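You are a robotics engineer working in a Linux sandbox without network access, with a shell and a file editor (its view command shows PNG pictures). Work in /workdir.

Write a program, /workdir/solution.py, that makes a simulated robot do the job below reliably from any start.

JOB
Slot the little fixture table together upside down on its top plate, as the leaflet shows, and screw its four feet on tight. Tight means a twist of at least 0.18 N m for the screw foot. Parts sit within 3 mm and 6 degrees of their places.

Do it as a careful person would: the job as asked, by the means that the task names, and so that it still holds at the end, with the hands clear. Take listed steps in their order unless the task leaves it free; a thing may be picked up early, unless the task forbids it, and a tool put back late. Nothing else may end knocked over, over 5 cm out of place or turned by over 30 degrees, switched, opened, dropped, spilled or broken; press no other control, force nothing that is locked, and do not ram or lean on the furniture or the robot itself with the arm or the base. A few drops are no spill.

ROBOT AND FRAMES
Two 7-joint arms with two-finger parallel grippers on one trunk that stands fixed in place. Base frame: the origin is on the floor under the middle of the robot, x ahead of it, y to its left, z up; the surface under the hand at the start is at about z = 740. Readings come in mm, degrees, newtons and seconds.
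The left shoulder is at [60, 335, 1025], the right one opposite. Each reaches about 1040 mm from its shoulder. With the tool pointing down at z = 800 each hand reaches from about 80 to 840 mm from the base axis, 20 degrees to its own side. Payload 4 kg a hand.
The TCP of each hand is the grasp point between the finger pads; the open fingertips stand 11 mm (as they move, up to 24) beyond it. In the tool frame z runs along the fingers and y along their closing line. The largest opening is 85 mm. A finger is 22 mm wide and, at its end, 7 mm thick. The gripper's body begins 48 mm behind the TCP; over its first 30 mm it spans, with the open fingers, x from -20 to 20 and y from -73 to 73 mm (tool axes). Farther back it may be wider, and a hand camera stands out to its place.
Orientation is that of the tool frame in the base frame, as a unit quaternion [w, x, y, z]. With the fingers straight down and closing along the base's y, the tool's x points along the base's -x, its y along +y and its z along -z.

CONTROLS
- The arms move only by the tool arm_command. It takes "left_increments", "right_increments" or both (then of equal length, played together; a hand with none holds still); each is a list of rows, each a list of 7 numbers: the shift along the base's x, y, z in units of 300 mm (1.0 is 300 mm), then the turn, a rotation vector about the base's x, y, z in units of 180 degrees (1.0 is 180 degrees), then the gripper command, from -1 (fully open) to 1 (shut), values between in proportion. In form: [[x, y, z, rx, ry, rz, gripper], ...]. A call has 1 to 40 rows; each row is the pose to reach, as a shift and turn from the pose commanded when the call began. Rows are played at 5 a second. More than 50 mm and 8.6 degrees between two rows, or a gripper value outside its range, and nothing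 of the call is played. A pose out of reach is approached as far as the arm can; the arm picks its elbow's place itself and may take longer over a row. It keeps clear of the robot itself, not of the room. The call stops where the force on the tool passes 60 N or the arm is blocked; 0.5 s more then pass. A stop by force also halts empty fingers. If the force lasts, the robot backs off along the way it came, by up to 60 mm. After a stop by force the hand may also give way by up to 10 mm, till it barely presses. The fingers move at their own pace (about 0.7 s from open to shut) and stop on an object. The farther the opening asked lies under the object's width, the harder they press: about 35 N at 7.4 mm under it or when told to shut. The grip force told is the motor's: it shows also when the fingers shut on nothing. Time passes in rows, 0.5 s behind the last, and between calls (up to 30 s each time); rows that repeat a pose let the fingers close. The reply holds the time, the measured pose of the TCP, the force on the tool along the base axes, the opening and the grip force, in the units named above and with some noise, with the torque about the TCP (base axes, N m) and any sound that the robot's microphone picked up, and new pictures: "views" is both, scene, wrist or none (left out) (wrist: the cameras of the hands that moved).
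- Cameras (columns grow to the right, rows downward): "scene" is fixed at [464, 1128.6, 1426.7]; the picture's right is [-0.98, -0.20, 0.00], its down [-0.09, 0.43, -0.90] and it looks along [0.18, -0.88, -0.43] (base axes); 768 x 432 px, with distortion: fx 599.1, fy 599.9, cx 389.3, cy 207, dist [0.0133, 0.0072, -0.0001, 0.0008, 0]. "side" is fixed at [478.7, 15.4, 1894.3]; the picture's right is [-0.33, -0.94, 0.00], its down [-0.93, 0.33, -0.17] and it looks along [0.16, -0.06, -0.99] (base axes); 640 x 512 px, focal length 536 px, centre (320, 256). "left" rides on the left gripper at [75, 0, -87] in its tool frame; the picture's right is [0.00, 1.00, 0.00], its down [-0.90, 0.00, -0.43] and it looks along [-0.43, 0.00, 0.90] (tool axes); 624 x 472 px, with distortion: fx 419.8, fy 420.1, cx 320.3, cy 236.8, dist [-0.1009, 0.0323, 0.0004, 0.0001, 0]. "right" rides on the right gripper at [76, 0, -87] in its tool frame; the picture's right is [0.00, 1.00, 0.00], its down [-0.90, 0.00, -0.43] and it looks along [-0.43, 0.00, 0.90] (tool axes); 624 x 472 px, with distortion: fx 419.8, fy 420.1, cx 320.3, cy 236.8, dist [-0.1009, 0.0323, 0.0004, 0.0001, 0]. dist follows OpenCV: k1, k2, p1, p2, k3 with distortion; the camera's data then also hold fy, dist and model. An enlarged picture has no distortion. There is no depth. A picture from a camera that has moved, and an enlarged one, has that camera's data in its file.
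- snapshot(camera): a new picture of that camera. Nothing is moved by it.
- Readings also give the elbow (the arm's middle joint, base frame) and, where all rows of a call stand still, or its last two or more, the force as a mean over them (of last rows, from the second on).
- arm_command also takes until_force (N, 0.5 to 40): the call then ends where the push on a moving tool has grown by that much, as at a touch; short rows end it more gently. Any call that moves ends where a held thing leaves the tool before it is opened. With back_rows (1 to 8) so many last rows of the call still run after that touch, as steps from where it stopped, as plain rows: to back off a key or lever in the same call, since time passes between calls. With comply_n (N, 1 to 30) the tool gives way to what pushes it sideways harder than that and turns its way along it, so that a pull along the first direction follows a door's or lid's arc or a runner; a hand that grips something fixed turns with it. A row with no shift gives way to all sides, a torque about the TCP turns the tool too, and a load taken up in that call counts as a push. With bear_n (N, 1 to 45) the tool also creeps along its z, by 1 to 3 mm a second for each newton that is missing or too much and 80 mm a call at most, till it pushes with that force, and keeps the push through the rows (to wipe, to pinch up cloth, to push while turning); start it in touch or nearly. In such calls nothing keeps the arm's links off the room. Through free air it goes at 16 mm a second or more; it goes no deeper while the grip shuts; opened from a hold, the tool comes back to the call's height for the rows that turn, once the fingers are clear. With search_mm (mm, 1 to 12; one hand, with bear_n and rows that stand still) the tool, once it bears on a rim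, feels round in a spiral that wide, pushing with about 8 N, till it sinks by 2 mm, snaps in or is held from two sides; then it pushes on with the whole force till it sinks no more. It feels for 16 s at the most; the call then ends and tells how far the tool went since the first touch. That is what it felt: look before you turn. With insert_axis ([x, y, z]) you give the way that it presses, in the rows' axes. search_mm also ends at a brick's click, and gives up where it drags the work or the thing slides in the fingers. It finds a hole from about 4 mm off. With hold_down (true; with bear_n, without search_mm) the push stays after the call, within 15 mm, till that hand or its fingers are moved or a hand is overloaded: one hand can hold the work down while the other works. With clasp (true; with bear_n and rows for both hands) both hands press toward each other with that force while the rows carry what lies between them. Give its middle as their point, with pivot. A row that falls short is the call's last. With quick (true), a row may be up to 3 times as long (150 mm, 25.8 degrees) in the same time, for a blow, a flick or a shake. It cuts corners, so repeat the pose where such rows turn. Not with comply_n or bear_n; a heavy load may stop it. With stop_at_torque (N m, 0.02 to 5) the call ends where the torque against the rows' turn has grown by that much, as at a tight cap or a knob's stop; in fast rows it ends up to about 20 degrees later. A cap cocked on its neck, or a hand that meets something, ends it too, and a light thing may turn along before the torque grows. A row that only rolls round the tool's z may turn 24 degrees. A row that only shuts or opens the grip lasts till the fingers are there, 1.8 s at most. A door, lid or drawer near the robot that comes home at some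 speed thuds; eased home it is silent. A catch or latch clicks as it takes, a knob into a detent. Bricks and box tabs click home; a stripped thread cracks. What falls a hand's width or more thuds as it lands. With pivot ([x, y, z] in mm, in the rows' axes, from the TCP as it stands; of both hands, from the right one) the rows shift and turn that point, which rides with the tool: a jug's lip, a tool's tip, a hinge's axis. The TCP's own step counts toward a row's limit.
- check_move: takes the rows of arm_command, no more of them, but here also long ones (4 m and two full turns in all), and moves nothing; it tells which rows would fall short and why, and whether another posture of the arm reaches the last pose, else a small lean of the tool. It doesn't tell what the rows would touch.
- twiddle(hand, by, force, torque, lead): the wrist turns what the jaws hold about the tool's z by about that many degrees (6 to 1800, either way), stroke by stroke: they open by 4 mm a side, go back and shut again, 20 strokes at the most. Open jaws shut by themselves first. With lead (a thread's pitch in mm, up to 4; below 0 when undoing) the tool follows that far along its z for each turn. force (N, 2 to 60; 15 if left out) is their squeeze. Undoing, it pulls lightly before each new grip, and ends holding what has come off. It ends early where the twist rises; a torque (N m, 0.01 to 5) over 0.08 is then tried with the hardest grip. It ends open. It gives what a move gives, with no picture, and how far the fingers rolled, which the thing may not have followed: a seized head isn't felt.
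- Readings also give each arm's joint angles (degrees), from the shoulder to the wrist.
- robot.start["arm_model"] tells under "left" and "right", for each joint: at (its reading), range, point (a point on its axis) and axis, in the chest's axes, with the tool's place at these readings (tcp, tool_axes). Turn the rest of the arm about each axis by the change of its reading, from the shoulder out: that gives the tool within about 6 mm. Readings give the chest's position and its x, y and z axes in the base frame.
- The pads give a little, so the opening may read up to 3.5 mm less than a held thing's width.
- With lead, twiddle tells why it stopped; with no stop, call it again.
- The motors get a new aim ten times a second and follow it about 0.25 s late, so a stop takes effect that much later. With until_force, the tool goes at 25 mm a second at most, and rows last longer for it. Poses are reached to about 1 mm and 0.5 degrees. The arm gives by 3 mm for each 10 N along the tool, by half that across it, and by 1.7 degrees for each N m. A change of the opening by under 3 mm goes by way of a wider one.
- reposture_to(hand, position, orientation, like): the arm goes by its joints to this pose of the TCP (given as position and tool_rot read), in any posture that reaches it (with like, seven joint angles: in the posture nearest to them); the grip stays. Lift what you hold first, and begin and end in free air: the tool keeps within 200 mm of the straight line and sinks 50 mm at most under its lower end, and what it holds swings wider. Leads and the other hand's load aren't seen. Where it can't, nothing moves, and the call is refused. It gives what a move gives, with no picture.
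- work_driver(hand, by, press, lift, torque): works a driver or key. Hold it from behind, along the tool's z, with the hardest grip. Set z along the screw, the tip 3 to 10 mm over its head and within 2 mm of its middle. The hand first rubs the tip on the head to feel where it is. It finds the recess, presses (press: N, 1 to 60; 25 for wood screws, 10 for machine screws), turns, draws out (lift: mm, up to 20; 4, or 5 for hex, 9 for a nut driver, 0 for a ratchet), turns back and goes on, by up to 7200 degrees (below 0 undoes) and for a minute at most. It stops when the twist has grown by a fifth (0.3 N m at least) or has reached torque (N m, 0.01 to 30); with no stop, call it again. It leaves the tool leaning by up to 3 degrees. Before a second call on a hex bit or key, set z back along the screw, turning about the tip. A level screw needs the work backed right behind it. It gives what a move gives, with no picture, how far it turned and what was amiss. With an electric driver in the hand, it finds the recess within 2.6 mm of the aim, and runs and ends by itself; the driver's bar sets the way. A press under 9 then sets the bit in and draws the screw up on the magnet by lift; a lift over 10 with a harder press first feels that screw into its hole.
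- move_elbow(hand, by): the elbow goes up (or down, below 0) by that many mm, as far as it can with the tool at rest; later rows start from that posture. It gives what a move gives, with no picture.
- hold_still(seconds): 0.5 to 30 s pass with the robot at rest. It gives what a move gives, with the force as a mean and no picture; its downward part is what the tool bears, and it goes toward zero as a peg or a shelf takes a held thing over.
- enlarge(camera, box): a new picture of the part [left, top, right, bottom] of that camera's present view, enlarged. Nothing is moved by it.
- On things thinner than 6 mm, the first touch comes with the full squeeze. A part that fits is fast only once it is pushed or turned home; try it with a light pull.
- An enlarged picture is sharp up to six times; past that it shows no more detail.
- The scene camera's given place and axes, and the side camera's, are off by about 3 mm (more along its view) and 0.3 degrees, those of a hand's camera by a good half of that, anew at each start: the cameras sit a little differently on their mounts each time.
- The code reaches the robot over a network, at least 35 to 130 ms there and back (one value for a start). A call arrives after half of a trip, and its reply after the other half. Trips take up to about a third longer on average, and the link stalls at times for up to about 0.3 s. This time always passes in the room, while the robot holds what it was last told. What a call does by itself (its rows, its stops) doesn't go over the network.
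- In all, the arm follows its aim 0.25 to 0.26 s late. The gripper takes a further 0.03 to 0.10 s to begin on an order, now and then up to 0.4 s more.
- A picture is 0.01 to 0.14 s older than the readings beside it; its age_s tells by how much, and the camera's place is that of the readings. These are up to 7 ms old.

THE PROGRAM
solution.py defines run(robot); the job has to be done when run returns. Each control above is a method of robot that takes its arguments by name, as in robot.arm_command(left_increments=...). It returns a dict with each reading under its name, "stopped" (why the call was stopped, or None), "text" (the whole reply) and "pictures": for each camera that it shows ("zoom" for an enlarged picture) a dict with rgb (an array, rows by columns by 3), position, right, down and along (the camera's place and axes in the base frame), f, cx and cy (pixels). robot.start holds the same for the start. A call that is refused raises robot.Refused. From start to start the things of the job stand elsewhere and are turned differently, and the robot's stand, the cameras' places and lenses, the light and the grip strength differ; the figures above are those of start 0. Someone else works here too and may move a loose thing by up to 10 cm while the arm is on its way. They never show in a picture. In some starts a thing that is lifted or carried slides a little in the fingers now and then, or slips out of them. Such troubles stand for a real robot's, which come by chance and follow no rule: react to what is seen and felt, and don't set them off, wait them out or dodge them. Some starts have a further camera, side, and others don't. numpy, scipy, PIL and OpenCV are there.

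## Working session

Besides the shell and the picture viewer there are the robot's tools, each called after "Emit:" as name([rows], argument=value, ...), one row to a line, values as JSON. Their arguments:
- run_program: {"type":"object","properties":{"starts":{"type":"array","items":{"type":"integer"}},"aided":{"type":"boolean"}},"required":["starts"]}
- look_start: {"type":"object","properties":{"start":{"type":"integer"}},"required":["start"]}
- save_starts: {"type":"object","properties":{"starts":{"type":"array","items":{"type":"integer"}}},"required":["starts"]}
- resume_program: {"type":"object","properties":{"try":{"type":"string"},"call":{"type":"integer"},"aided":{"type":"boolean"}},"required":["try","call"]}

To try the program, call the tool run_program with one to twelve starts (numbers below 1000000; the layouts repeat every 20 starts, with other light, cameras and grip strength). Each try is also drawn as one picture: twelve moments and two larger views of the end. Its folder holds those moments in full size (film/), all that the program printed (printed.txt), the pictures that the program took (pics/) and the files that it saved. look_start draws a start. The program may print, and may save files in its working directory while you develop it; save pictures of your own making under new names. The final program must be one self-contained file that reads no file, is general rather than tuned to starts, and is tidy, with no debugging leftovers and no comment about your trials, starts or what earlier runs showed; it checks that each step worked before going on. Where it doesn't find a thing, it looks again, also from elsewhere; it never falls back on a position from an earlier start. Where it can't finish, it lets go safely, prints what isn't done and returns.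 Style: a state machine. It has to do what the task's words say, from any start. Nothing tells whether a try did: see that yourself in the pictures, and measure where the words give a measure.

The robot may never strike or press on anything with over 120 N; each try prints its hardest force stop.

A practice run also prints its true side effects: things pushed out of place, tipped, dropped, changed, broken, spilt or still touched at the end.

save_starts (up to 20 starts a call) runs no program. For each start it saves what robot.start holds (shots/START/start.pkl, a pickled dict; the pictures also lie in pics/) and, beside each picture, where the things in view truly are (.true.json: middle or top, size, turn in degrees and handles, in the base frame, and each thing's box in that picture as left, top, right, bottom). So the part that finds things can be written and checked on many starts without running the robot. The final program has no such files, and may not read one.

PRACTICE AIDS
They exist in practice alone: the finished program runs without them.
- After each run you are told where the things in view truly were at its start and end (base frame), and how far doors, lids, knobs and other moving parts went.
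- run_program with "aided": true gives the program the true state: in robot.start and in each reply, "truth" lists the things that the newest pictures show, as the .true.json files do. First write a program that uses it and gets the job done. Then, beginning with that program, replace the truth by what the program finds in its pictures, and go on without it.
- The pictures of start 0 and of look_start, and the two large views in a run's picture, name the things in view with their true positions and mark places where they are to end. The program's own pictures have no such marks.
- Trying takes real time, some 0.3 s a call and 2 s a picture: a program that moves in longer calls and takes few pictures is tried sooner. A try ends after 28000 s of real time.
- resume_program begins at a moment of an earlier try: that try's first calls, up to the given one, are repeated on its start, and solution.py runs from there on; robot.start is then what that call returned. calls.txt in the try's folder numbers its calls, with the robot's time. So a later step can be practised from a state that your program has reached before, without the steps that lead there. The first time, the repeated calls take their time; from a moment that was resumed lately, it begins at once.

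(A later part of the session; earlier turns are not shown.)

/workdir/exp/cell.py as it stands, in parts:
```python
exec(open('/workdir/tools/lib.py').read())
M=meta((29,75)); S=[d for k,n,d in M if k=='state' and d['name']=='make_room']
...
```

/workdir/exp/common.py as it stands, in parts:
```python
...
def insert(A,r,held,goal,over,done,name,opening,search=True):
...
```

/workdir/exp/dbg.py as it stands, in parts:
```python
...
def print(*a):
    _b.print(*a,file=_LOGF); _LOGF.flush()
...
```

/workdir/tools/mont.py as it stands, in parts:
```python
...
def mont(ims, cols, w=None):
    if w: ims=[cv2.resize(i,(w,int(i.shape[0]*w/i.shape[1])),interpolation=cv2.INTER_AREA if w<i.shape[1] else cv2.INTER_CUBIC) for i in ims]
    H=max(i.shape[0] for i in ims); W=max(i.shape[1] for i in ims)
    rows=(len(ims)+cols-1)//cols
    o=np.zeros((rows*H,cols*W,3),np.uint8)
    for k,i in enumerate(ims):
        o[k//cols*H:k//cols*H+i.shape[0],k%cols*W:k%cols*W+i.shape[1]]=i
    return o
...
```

Emit:
run_program(starts=[80,81,82,83,84,85,86,87])

```text
start 80: the program ran to its end; ended at 1875 s after 1209 calls; force stops 0; side effects: none; picture: runs/030_start80/film.png
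truly, at the start (base frame, mm): long rib middle [680.0, 200.0, 775.0], turned 0.0 degrees; long rib middle [680.0, 165.0, 775.0], turned 0.0 degrees; long rib middle [680.0, 130.0, 775.0], turned 0.0 degrees; long rib middle [680.0, 96.0, 775.0], turned 0.0 degrees; cross rib middle [635.0, -315.0, 774.0], turned 0.0 degrees; cross rib middle [635.0, -350.0, 774.0], turned 0.0 degrees; cross rib middle [635.0, -385.0, 774.0], turned 0.0 degrees; cross rib middle [635.0, -420.0, 774.0], turned 0.0 degrees; cross rib middle [635.0, -455.0, 774.0], turned 0.0 degrees; stub leg middle [907.0, 209.0, 789.0], turned -133.0 degrees; stub leg middle [745.0, 6.0, 761.0], turned -173.0 degrees; stub leg middle [793.0, 75.0, 790.0], turned 91.0 degrees; stub leg middle [726.0, 348.0, 789.0], turned 8.0 degrees; tie bar middle [773.0, -385.0, 762.0], turned -90.0 degrees; tie bar middle [827.0, -385.0, 762.0], turned -90.0 degrees; screw foot middle [606.0, -593.0, 749.0], turned 87.0 degrees
truly, at the end (base frame, mm): long rib middle [618.0, -109.0, 761.0], turned -90.0 degrees; long rib middle [747.0, -108.0, 761.0], turned -90.0 degrees; long rib middle [653.0, -109.0, 761.0], turned -90.0 degrees; long rib middle [783.0, -107.0, 761.0], turned -90.0 degrees; cross rib middle [700.0, 24.0, 764.0], turned 1.0 degrees; cross rib middle [700.0, -12.0, 764.0], turned 1.0 degrees; cross rib middle [700.0, -108.0, 764.0], turned 0.0 degrees; cross rib middle [701.0, -205.0, 764.0], turned 1.0 degrees; cross rib middle [701.0, -241.0, 764.0], turned 1.0 degrees; stub leg middle [635.0, 5.0, 795.0], turned 88.0 degrees; stub leg middle [765.0, -222.0, 795.0], turned -2.0 degrees; stub leg middle [636.0, -224.0, 795.0], turned 88.0 degrees; stub leg middle [764.0, 7.0, 795.0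], turned -1.0 degrees; tie bar middle [701.0, -224.0, 829.0], turned 1.0 degrees; tie bar middle [700.0, 5.0, 829.0], turned 1.0 degrees; screw foot middle [765.0, -222.0, 841.0], turned -158.0 degrees
Setback: the screw foot is no longer where it was seen.

start 81: the program ran to its end; ended at 1765 s after 1186 calls; force stops 0; side effects: none; picture: runs/030_start81/film.png
truly, at the start (base frame, mm): long rib middle [672.0, 396.0, 775.0], turned 2.0 degrees; long rib middle [674.0, 361.0, 775.0], turned 2.0 degrees; long rib middle [675.0, 326.0, 775.0], turned 2.0 degrees; long rib middle [676.0, 291.0, 775.0], turned 2.0 degrees; cross rib middle [635.0, -165.0, 774.0], turned 0.0 degrees; cross rib middle [635.0, -200.0, 774.0], turned 0.0 degrees; cross rib middle [635.0, -235.0, 774.0], turned 0.0 degrees; cross rib middle [635.0, -270.0, 774.0], turned 0.0 degrees; cross rib middle [635.0, -305.0, 774.0], turned 0.0 degrees; stub leg middle [563.0, 195.0, 789.0], turned -148.0 degrees; stub leg middle [751.0, 176.0, 761.0], turned -5.0 degrees; stub leg middle [496.0, 458.0, 789.0], turned 146.0 degrees; stub leg middle [595.0, 436.0, 801.0], turned 15.0 degrees; tie bar middle [773.0, -235.0, 762.0], turned -90.0 degrees; tie bar middle [827.0, -235.0, 762.0], turned -90.0 degrees; screw foot middle [502.0, -368.0, 749.0], turned 73.0 degrees
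truly, at the end (base frame, mm): long rib middle [746.0, 40.0, 761.0], turned -90.0 degrees; long rib middle [652.0, 40.0, 761.0], turned -90.0 degrees; long rib middle [617.0, 40.0, 761.0], turned -90.0 degrees; long rib middle [781.0, 40.0, 761.0], turned -90.0 degrees; cross rib middle [699.0, 137.0, 764.0], turned 0.0 degrees; cross rib middle [699.0, 173.0, 764.0], turned -180.0 degrees; cross rib middle [699.0, 40.0, 764.0], turned 0.0 degrees; cross rib middle [699.0, -57.0, 764.0], turned 0.0 degrees; cross rib middle [699.0, -92.0, 764.0], turned 0.0 degrees; stub leg middle [764.0, 155.0, 795.0], turned -92.0 degrees; stub leg middle [763.0, -74.0, 795.0], turned 178.0 degrees; stub leg middle [634.0, 155.0, 795.0], turned 178.0 degrees; stub leg middle [634.0, -75.0, 795.0], turned -2.0 degrees; tie bar middle [699.0, -75.0, 829.0], turned -179.0 degrees; tie bar middle [699.0, 154.0, 829.0], turned 1.0 degrees; screw foot middle [764.0, 155.0, 841.0], turned 161.0 degrees

start 82: the program ran to its end; ended at 1760 s after 1170 calls; force stops 0; side effects: none; picture: runs/030_start82/film.png
truly, at the start (base frame, mm): long rib middle [679.0, 242.0, 775.0], turned 1.0 degrees; long rib middle [680.0, 207.0, 775.0], turned 1.0 degrees; long rib middle [681.0, 172.0, 775.0], turned 1.0 degrees; long rib middle [682.0, 137.0, 775.0], turned 1.0 degrees; cross rib middle [613.0, -251.0, 774.0], turned -1.0 degrees; cross rib middle [613.0, -286.0, 774.0], turned -1.0 degrees; cross rib middle [612.0, -321.0, 774.0], turned -1.0 degrees; cross rib middle [611.0, -356.0, 774.0], turned -1.0 degrees; cross rib middle [610.0, -391.0, 774.0], turned -1.0 degrees; stub leg middle [498.0, 28.0, 755.0], turned -35.0 degrees; stub leg middle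 [537.0, 285.0, 801.0], turned 70.0 degrees; stub leg middle [835.0, -6.0, 789.0], turned 96.0 degrees; stub leg middle [537.0, 383.0, 789.0], turned 79.0 degrees; tie bar middle [750.0, -324.0, 762.0], turned -91.0 degrees; tie bar middle [804.0, -325.0, 762.0], turned -91.0 degrees; screw foot middle [488.0, -255.0, 749.0], turned 3.0 degrees
truly, at the end (base frame, mm): long rib middle [653.0, -59.0, 761.0], turned -90.0 degrees; long rib middle [618.0, -59.0, 761.0], turned -90.0 degrees; long rib middle [747.0, -58.0, 761.0], turned -90.0 degrees; long rib middle [782.0, -57.0, 761.0], turned -90.0 degrees; cross rib middle [699.0, 74.0, 764.0], turned 1.0 degrees; cross rib middle [699.0, 39.0, 764.0], turned 1.0 degrees; cross rib middle [700.0, -58.0, 764.0], turned 0.0 degrees; cross rib middle [700.0, -155.0, 764.0], turned 1.0 degrees; cross rib middle [701.0, -190.0, 764.0], turned 1.0 degrees; stub leg middle [764.0, 58.0, 795.0], turned -91.0 degrees; stub leg middle [636.0, -174.0, 795.0], turned 89.0 degrees; stub leg middle [765.0, -172.0, 795.0], turned -1.0 degrees; stub leg middle [634.0, 55.0, 795.0], turned 89.0 degrees; tie bar middle [701.0, -174.0, 829.0], turned -179.0 degrees; tie bar middle [699.0, 56.0, 829.0], turned 2.0 degrees; screw foot middle [636.0, -174.0, 841.0], turned 101.0 degrees

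start 83: the program ran to its end; ended at 2304 s after 1593 calls; force stops 0; side effects: none; picture: runs/030_start83/film.png
truly, at the start (base frame, mm): long rib middle [680.0, 400.0, 775.0], turned 0.0 degrees; long rib middle [680.0, 365.0, 775.0], turned 0.0 degrees; long rib middle [680.0, 330.0, 775.0], turned 0.0 degrees; long rib middle [680.0, 295.0, 775.0], turned 0.0 degrees; cross rib middle [635.0, -115.0, 774.0], turned 0.0 degrees; cross rib middle [635.0, -150.0, 774.0], turned 0.0 degrees; cross rib middle [635.0, -185.0, 774.0], turned 0.0 degrees; cross rib middle [635.0, -220.0, 774.0], turned 0.0 degrees; cross rib middle [635.0, -255.0, 774.0], turned 0.0 degrees; stub leg middle [857.0, 250.0, 755.0], turned 100.0 degrees; stub leg middle [544.0, 189.0, 755.0], turned 0.0 degrees; stub leg middle [689.0, 204.0, 795.0], turned 98.0 degrees; stub leg middle [570.0, 541.0, 789.0], turned -59.0 degrees; tie bar middle [773.0, -185.0, 762.0], turned -90.0 degrees; tie bar middle [827.0, -185.0, 762.0], turned -90.0 degrees; screw foot middle [673.0, -389.0, 749.0], turned 46.0 degrees
truly, at the end (base frame, mm): long rib middle [782.0, 92.0, 761.0], turned -90.0 degrees; long rib middle [747.0, 92.0, 761.0], turned -90.0 degrees; long rib middle [653.0, 92.0, 761.0], turned -90.0 degrees; long rib middle [618.0, 92.0, 761.0], turned -90.0 degrees; cross rib middle [701.0, 189.0, 764.0], turned 0.0 degrees; cross rib middle [701.0, 224.0, 764.0], turned -180.0 degrees; cross rib middle [700.0, 92.0, 764.0], turned 0.0 degrees; cross rib middle [700.0, -5.0, 764.0], turned 0.0 degrees; cross rib middle [700.0, -40.0, 764.0], turned 0.0 degrees; stub leg middle [636.0, 206.0, 795.0], turned 88.0 degrees; stub leg middle [635.0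, -23.0, 795.0], turned 178.0 degrees; stub leg middle [764.0, -22.0, 795.0], turned 88.0 degrees; stub leg middle [765.0, 207.0, 795.0], turned -92.0 degrees; tie bar middle [700.0, -23.0, 829.0], turned -179.0 degrees; tie bar middle [700.0, 206.0, 829.0], turned 1.0 degrees; screw foot middle [765.0, 207.0, 841.0], turned -120.0 degrees
Setback: the long rib slipped out of the left hand.
Setback: the cross rib slipped out of the left hand.
Setback: the stub leg slipped out of the right hand.
Setback: the screw foot slipped out of the right hand.
Setback: the screw foot slipped out of the right hand.

start 84: the program ran to its end; ended at 2772 s after 1787 calls; force stops 0; side effects: none; picture: runs/030_start84/film.png
truly, at the start (base frame, mm): long rib middle [680.0, 307.0, 775.0], turned 1.0 degrees; long rib middle [680.0, 272.0, 775.0], turned 1.0 degrees; long rib middle [681.0, 237.0, 775.0], turned 1.0 degrees; long rib middle [681.0, 202.0, 775.0], turned 1.0 degrees; cross rib middle [608.0, -250.0, 774.0], turned 8.0 degrees; cross rib middle [612.0, -285.0, 774.0], turned 8.0 degrees; cross rib middle [617.0, -320.0, 774.0], turned 8.0 degrees; cross rib middle [621.0, -354.0, 774.0], turned 8.0 degrees; cross rib middle [626.0, -389.0, 774.0], turned 8.0 degrees; stub leg middle [527.0, 162.0, 755.0], turned 74.0 degrees; stub leg middle [845.0, 128.0, 789.0], turned 125.0 degrees; stub leg middle [655.0, 455.0, 789.0], turned 72.0 degrees; stub leg middle [555.0, 342.0, 801.0], turned -9.0 degrees; tie bar middle [754.0, -302.0, 762.0], turned -82.0 degrees; tie bar middle [807.0, -295.0, 762.0], turned -82.0 degrees; screw foot middle [623.0, -142.0, 755.0], turned -92.0 degrees
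truly, at the end (base frame, mm): long rib middle [652.0, -9.0, 761.0], turned -90.0 degrees; long rib middle [617.0, -9.0, 761.0], turned -90.0 degrees; long rib middle [746.0, -8.0, 761.0], turned -90.0 degrees; long rib middle [781.0, -7.0, 761.0], turned -90.0 degrees; cross rib middle [699.0, 89.0, 764.0], turned 1.0 degrees; cross rib middle [698.0, 124.0, 764.0], turned 1.0 degrees; cross rib middle [699.0, -8.0, 764.0], turned 0.0 degrees; cross rib middle [700.0, -105.0, 764.0], turned 1.0 degrees; cross rib middle [700.0, -141.0, 764.0], turned 1.0 degrees; stub leg middle [634.0, 106.0, 795.0], turned 178.0 degrees; stub leg middle [764.0, -122.0, 795.0], turned 90.0 degrees; stub leg middle [635.0, -124.0, 795.0], turned -92.0 degrees; stub leg middle [763.0, 108.0, 795.0], turned 0.0 degrees; tie bar middle [700.0, -123.0, 829.0], turned -179.0 degrees; tie bar middle [698.0, 106.0, 829.0], turned 2.0 degrees; screw foot middle [634.0, 106.0, 841.0], turned 159.0 degrees
Setback: the long rib slipped out of the left hand.
Setback: the screw foot slipped out of the right hand.
Setback: the screw foot slipped out of the left hand.
Setback: the screw foot slipped out of the right hand.
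Setback: no screw foot is to be seen.

start 85: the program ran to its end; ended at 2000 s after 1348 calls; force stops 0; side effects: none; picture: runs/030_start85/film.png
truly, at the start (base frame, mm): long rib middle [669.0, 398.0, 775.0], turned 2.0 degrees; long rib middle [670.0, 363.0, 775.0], turned 2.0 degrees; long rib middle [671.0, 328.0, 775.0], turned 2.0 degrees; long rib middle [673.0, 293.0, 775.0], turned 2.0 degrees; cross rib middle [630.0, -131.0, 774.0], turned 0.0 degrees; cross rib middle [630.0, -166.0, 774.0], turned 0.0 degrees; cross rib middle [630.0, -201.0, 774.0], turned 0.0 degrees; cross rib middle [630.0, -236.0, 774.0], turned 0.0 degrees; cross rib middle [629.0, -271.0, 774.0], turned 0.0 degrees; stub leg middle [642.0, 547.0, 789.0], turned 116.0 degrees; stub leg middle [885.0, 474.0, 789.0], turned 124.0 degrees; stub leg middle [892.0, 408.0, 789.0], turned 47.0 degrees; stub leg middle [535.0, 240.0, 755.0], turned -48.0 degrees; tie bar middle [768.0, -201.0, 762.0], turned -90.0 degrees; tie bar middle [822.0, -202.0, 762.0], turned -90.0 degrees; screw foot middle [669.0, -386.0, 749.0], turned -6.0 degrees
truly, at the end (base frame, mm): long rib middle [782.0, 90.0, 761.0], turned -90.0 degrees; long rib middle [746.0, 90.0, 761.0], turned -90.0 degrees; long rib middle [652.0, 90.0, 761.0], turned -90.0 degrees; long rib middle [617.0, 90.0, 761.0], turned -90.0 degrees; cross rib middle [700.0, 187.0, 764.0], turned 0.0 degrees; cross rib middle [700.0, 222.0, 764.0], turned -180.0 degrees; cross rib middle [699.0, 90.0, 764.0], turned 0.0 degrees; cross rib middle [699.0, -7.0, 764.0], turned 0.0 degrees; cross rib middle [699.0, -43.0, 764.0], turned 0.0 degrees; stub leg middle [763.0, -25.0, 795.0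], turned 88.0 degrees; stub leg middle [634.0, -25.0, 795.0], turned -2.0 degrees; stub leg middle [764.0, 205.0, 795.0], turned -92.0 degrees; stub leg middle [635.0, 204.0, 795.0], turned -92.0 degrees; tie bar middle [699.0, -26.0, 829.0], turned -180.0 degrees; tie bar middle [699.0, 204.0, 829.0], turned 1.0 degrees; screw foot middle [763.0, -25.0, 841.0], turned 15.0 degrees
Setback: the cross rib slipped out of the right hand.
Setback: the stub leg is no longer where it was seen.
Setback: the tie bar slipped out of the right hand.

start 86: the program ran to its end; ended at 2351 s after 1602 calls; force stops 0; side effects: none; picture: runs/030_start86/film.png
truly, at the start (base frame, mm): long rib middle [741.0, 417.0, 775.0], turned 1.0 degrees; long rib middle [741.0, 382.0, 775.0], turned 1.0 degrees; long rib middle [742.0, 347.0, 775.0], turned 1.0 degrees; long rib middle [743.0, 312.0, 775.0], turned 1.0 degrees; cross rib middle [685.0, -115.0, 774.0], turned 0.0 degrees; cross rib middle [685.0, -150.0, 774.0], turned 0.0 degrees; cross rib middle [685.0, -185.0, 774.0], turned 0.0 degrees; cross rib middle [685.0, -220.0, 774.0], turned 0.0 degrees; cross rib middle [685.0, -255.0, 774.0], turned 0.0 degrees; stub leg middle [590.0, 515.0, 801.0], turned 34.0 degrees; stub leg middle [863.0, 568.0, 789.0], turned -59.0 degrees; stub leg middle [720.0, 516.0, 801.0], turned 135.0 degrees; stub leg middle [731.0, 238.0, 795.0], turned 55.0 degrees; tie bar middle [823.0, -185.0, 762.0], turned -90.0 degrees; tie bar middle [877.0, -185.0, 762.0], turned -90.0 degrees; screw foot middle [771.0, -55.0, 755.0], turned -114.0 degrees
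truly, at the end (base frame, mm): long rib middle [831.0, 90.0, 761.0], turned -90.0 degrees; long rib middle [796.0, 90.0, 761.0], turned -90.0 degrees; long rib middle [702.0, 89.0, 761.0], turned -90.0 degrees; long rib middle [667.0, 89.0, 761.0], turned -90.0 degrees; cross rib middle [749.0, 186.0, 764.0], turned -180.0 degrees; cross rib middle [749.0, 222.0, 764.0], turned -180.0 degrees; cross rib middle [749.0, 90.0, 764.0], turned 0.0 degrees; cross rib middle [749.0, -7.0, 764.0], turned 0.0 degrees; cross rib middle [749.0, -43.0, 764.0], turned 0.0 degrees; stub leg middle [813.0, 205.0, 795.0], turned -2.0 degrees; stub leg middle [684.0, 204.0, 795.0], turned 178.0 degrees; stub leg middle [684.0, -26.0, 795.0], turned -2.0 degrees; stub leg middle [813.0, -24.0, 795.0], turned 89.0 degrees; tie bar middle [750.0, -25.0, 829.0], turned -179.0 degrees; tie bar middle [749.0, 203.0, 829.0], turned 1.0 degrees; screw foot middle [684.0, -26.0, 841.0], turned -5.0 degrees
Setback: the stub leg slipped out of the left hand.
Setback: the long rib slipped out of the left hand.
Setback: the tie bar slipped out of the left hand.
Setback: the screw foot slipped out of the left hand.
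Setback: the left hand has not got hold of the screw foot.
Setback: the screw foot slipped out of the left hand.

start 87: the program ran to its end; ended at 2093 s after 1375 calls; force stops 0; side effects: none; picture: runs/030_start87/film.png
truly, at the start (base frame, mm): long rib middle [750.0, 195.0, 775.0], turned -5.0 degrees; long rib middle [747.0, 160.0, 775.0], turned -5.0 degrees; long rib middle [744.0, 125.0, 775.0], turned -5.0 degrees; long rib middle [741.0, 90.0, 775.0], turned -5.0 degrees; cross rib middle [677.0, -301.0, 774.0], turned 0.0 degrees; cross rib middle [677.0, -336.0, 774.0], turned 0.0 degrees; cross rib middle [677.0, -371.0, 774.0], turned 0.0 degrees; cross rib middle [677.0, -406.0, 774.0], turned 0.0 degrees; cross rib middle [678.0, -441.0, 774.0], turned 0.0 degrees; stub leg middle [617.0, 294.0, 801.0], turned -19.0 degrees; stub leg middle [550.0, 204.0, 789.0], turned 77.0 degrees; stub leg middle [893.0, -55.0, 789.0], turned -172.0 degrees; stub leg middle [685.0, 259.0, 801.0], turned -96.0 degrees; tie bar middle [815.0, -370.0, 762.0], turned -90.0 degrees; tie bar middle [869.0, -370.0, 762.0], turned -90.0 degrees; screw foot middle [732.0, -620.0, 749.0], turned -6.0 degrees
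truly, at the end (base frame, mm): long rib middle [798.0, -107.0, 761.0], turned -90.0 degrees; long rib middle [704.0, -108.0, 761.0], turned -90.0 degrees; long rib middle [669.0, -108.0, 761.0], turned -90.0 degrees; long rib middle [833.0, -106.0, 761.0], turned -90.0 degrees; cross rib middle [751.0, -107.0, 764.0], turned 1.0 degrees; cross rib middle [752.0, -204.0, 764.0], turned 1.0 degrees; cross rib middle [752.0, -239.0, 764.0], turned 1.0 degrees; cross rib middle [751.0, -10.0, 764.0], turned 1.0 degrees; cross rib middle [751.0, 25.0, 764.0], turned -179.0 degrees; stub leg middle [815.0, 8.0, 795.0], turned -2.0 degrees; stub leg middle [686.0, 7.0, 795.0], turned -2.0 degrees; stub leg middle [816.0, -221.0, 795.0], turned 89.0 degrees; stub leg middle [687.0, -223.0, 795.0], turned -92.0 degrees; tie bar middle [751.0, -223.0, 829.0], turned 1.0 degrees; tie bar middle [750.0, 7.0, 829.0], turned 1.0 degrees; screw foot middle [687.0, -223.0, 841.0], turned 152.0 degrees
Setback: the long rib slipped out of the left hand.
Setback: the cross rib slipped out of the right hand.
Setback: the screw foot slipped out of the right hand.
```

```bash
cd /workdir; ls runs/030_start84 runs/030_start84/film; ls runs/030_start84/pics | tail -4; tail -5 runs/030_start84/calls.txt | cut -c1-400; python3 -c "
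import cv2; print(cv2.imread('runs/030_start84/film.png').shape)"; df -h . | tail -1
```

```text
runs/030_start84:
calls.txt
film
film.png
pics
printed.txt
solution.py

runs/030_start84/film:
00_0s.png
01_52s.png
02_131s.png
03_235s.png
04_370s.png
05_570s.png
06_953s.png
07_1178s.png
08_1475s.png
09_1824s.png
10_2244s.png
11_2772s.png
993_zoom.json
993_zoom.png
996_zoom.json
996_zoom.png
1783 2767.1 s arm_command
1784 2767.2 s check_move
1785 2769.6 s arm_command
1786 2769.7 s check_move
1787 2771.9 s arm_command
(1000, 1280, 3)
/dev/vda        252G   11G   71G  13% /
```

View /workdir/runs/030_start84/film.png

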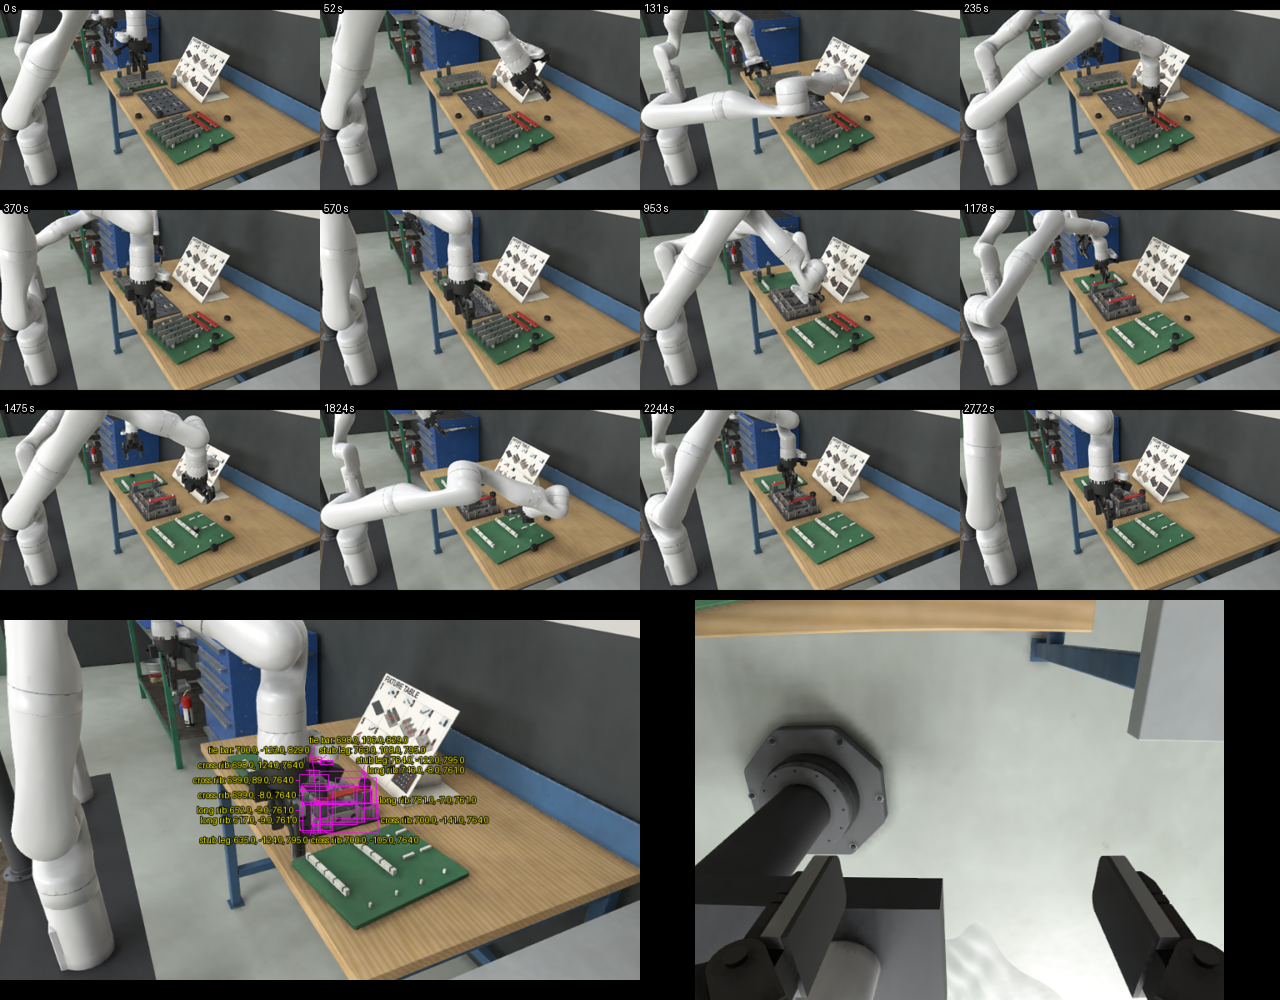

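```bash
cd /workdir && cat > tools/ends <<'EOF'
#!/usr/bin/env python3
"ends RUN: the last film moment (cropped) of each try"
import sys,glob,cv2,re
sys.path.insert(0,'/workdir/tools'); from mont import mont
ims=[]
for d in sorted(glob.glob('/workdir/runs/%03d_*'%int(sys.argv[1]))):
    P=sorted(glob.glob(d+'/pics/*_zoom.png'),key=lambda f:int(f.split('/')[-1].split('_')[0]))
    for f in P[-2:]:
        im=cv2.resize(cv2.imread(f),(400,302)); cv2.putText(im,d.split('start')[1],(4,24),0,.8,(0,255,255),2); ims.append(im)
cv2.imwrite('/workdir/v/a.png',mont(ims,4,None))
ims=[]
for d in sorted(glob.glob('/workdir/runs/%03d_*'%int(sys.argv[1]))):
    im=cv2.imread(sorted(glob.glob(d+'/film/*.png'))[-1]); h,w=im.shape[:2]
    im=cv2.resize(im[int(.2*h):int(.9*h),int(.25*w):int(.8*w)],(450,322),interpolation=cv2.INTER_CUBIC); cv2.putText(im,d.split('start')[1],(4,24),0,.8,(0,255,255),2); ims.append(im)
cv2.imwrite('/workdir/v/b.png',mont(ims,4,None))
EOF
chmod +x tools/ends; tools/ends 30
```

```text
(no output)
```

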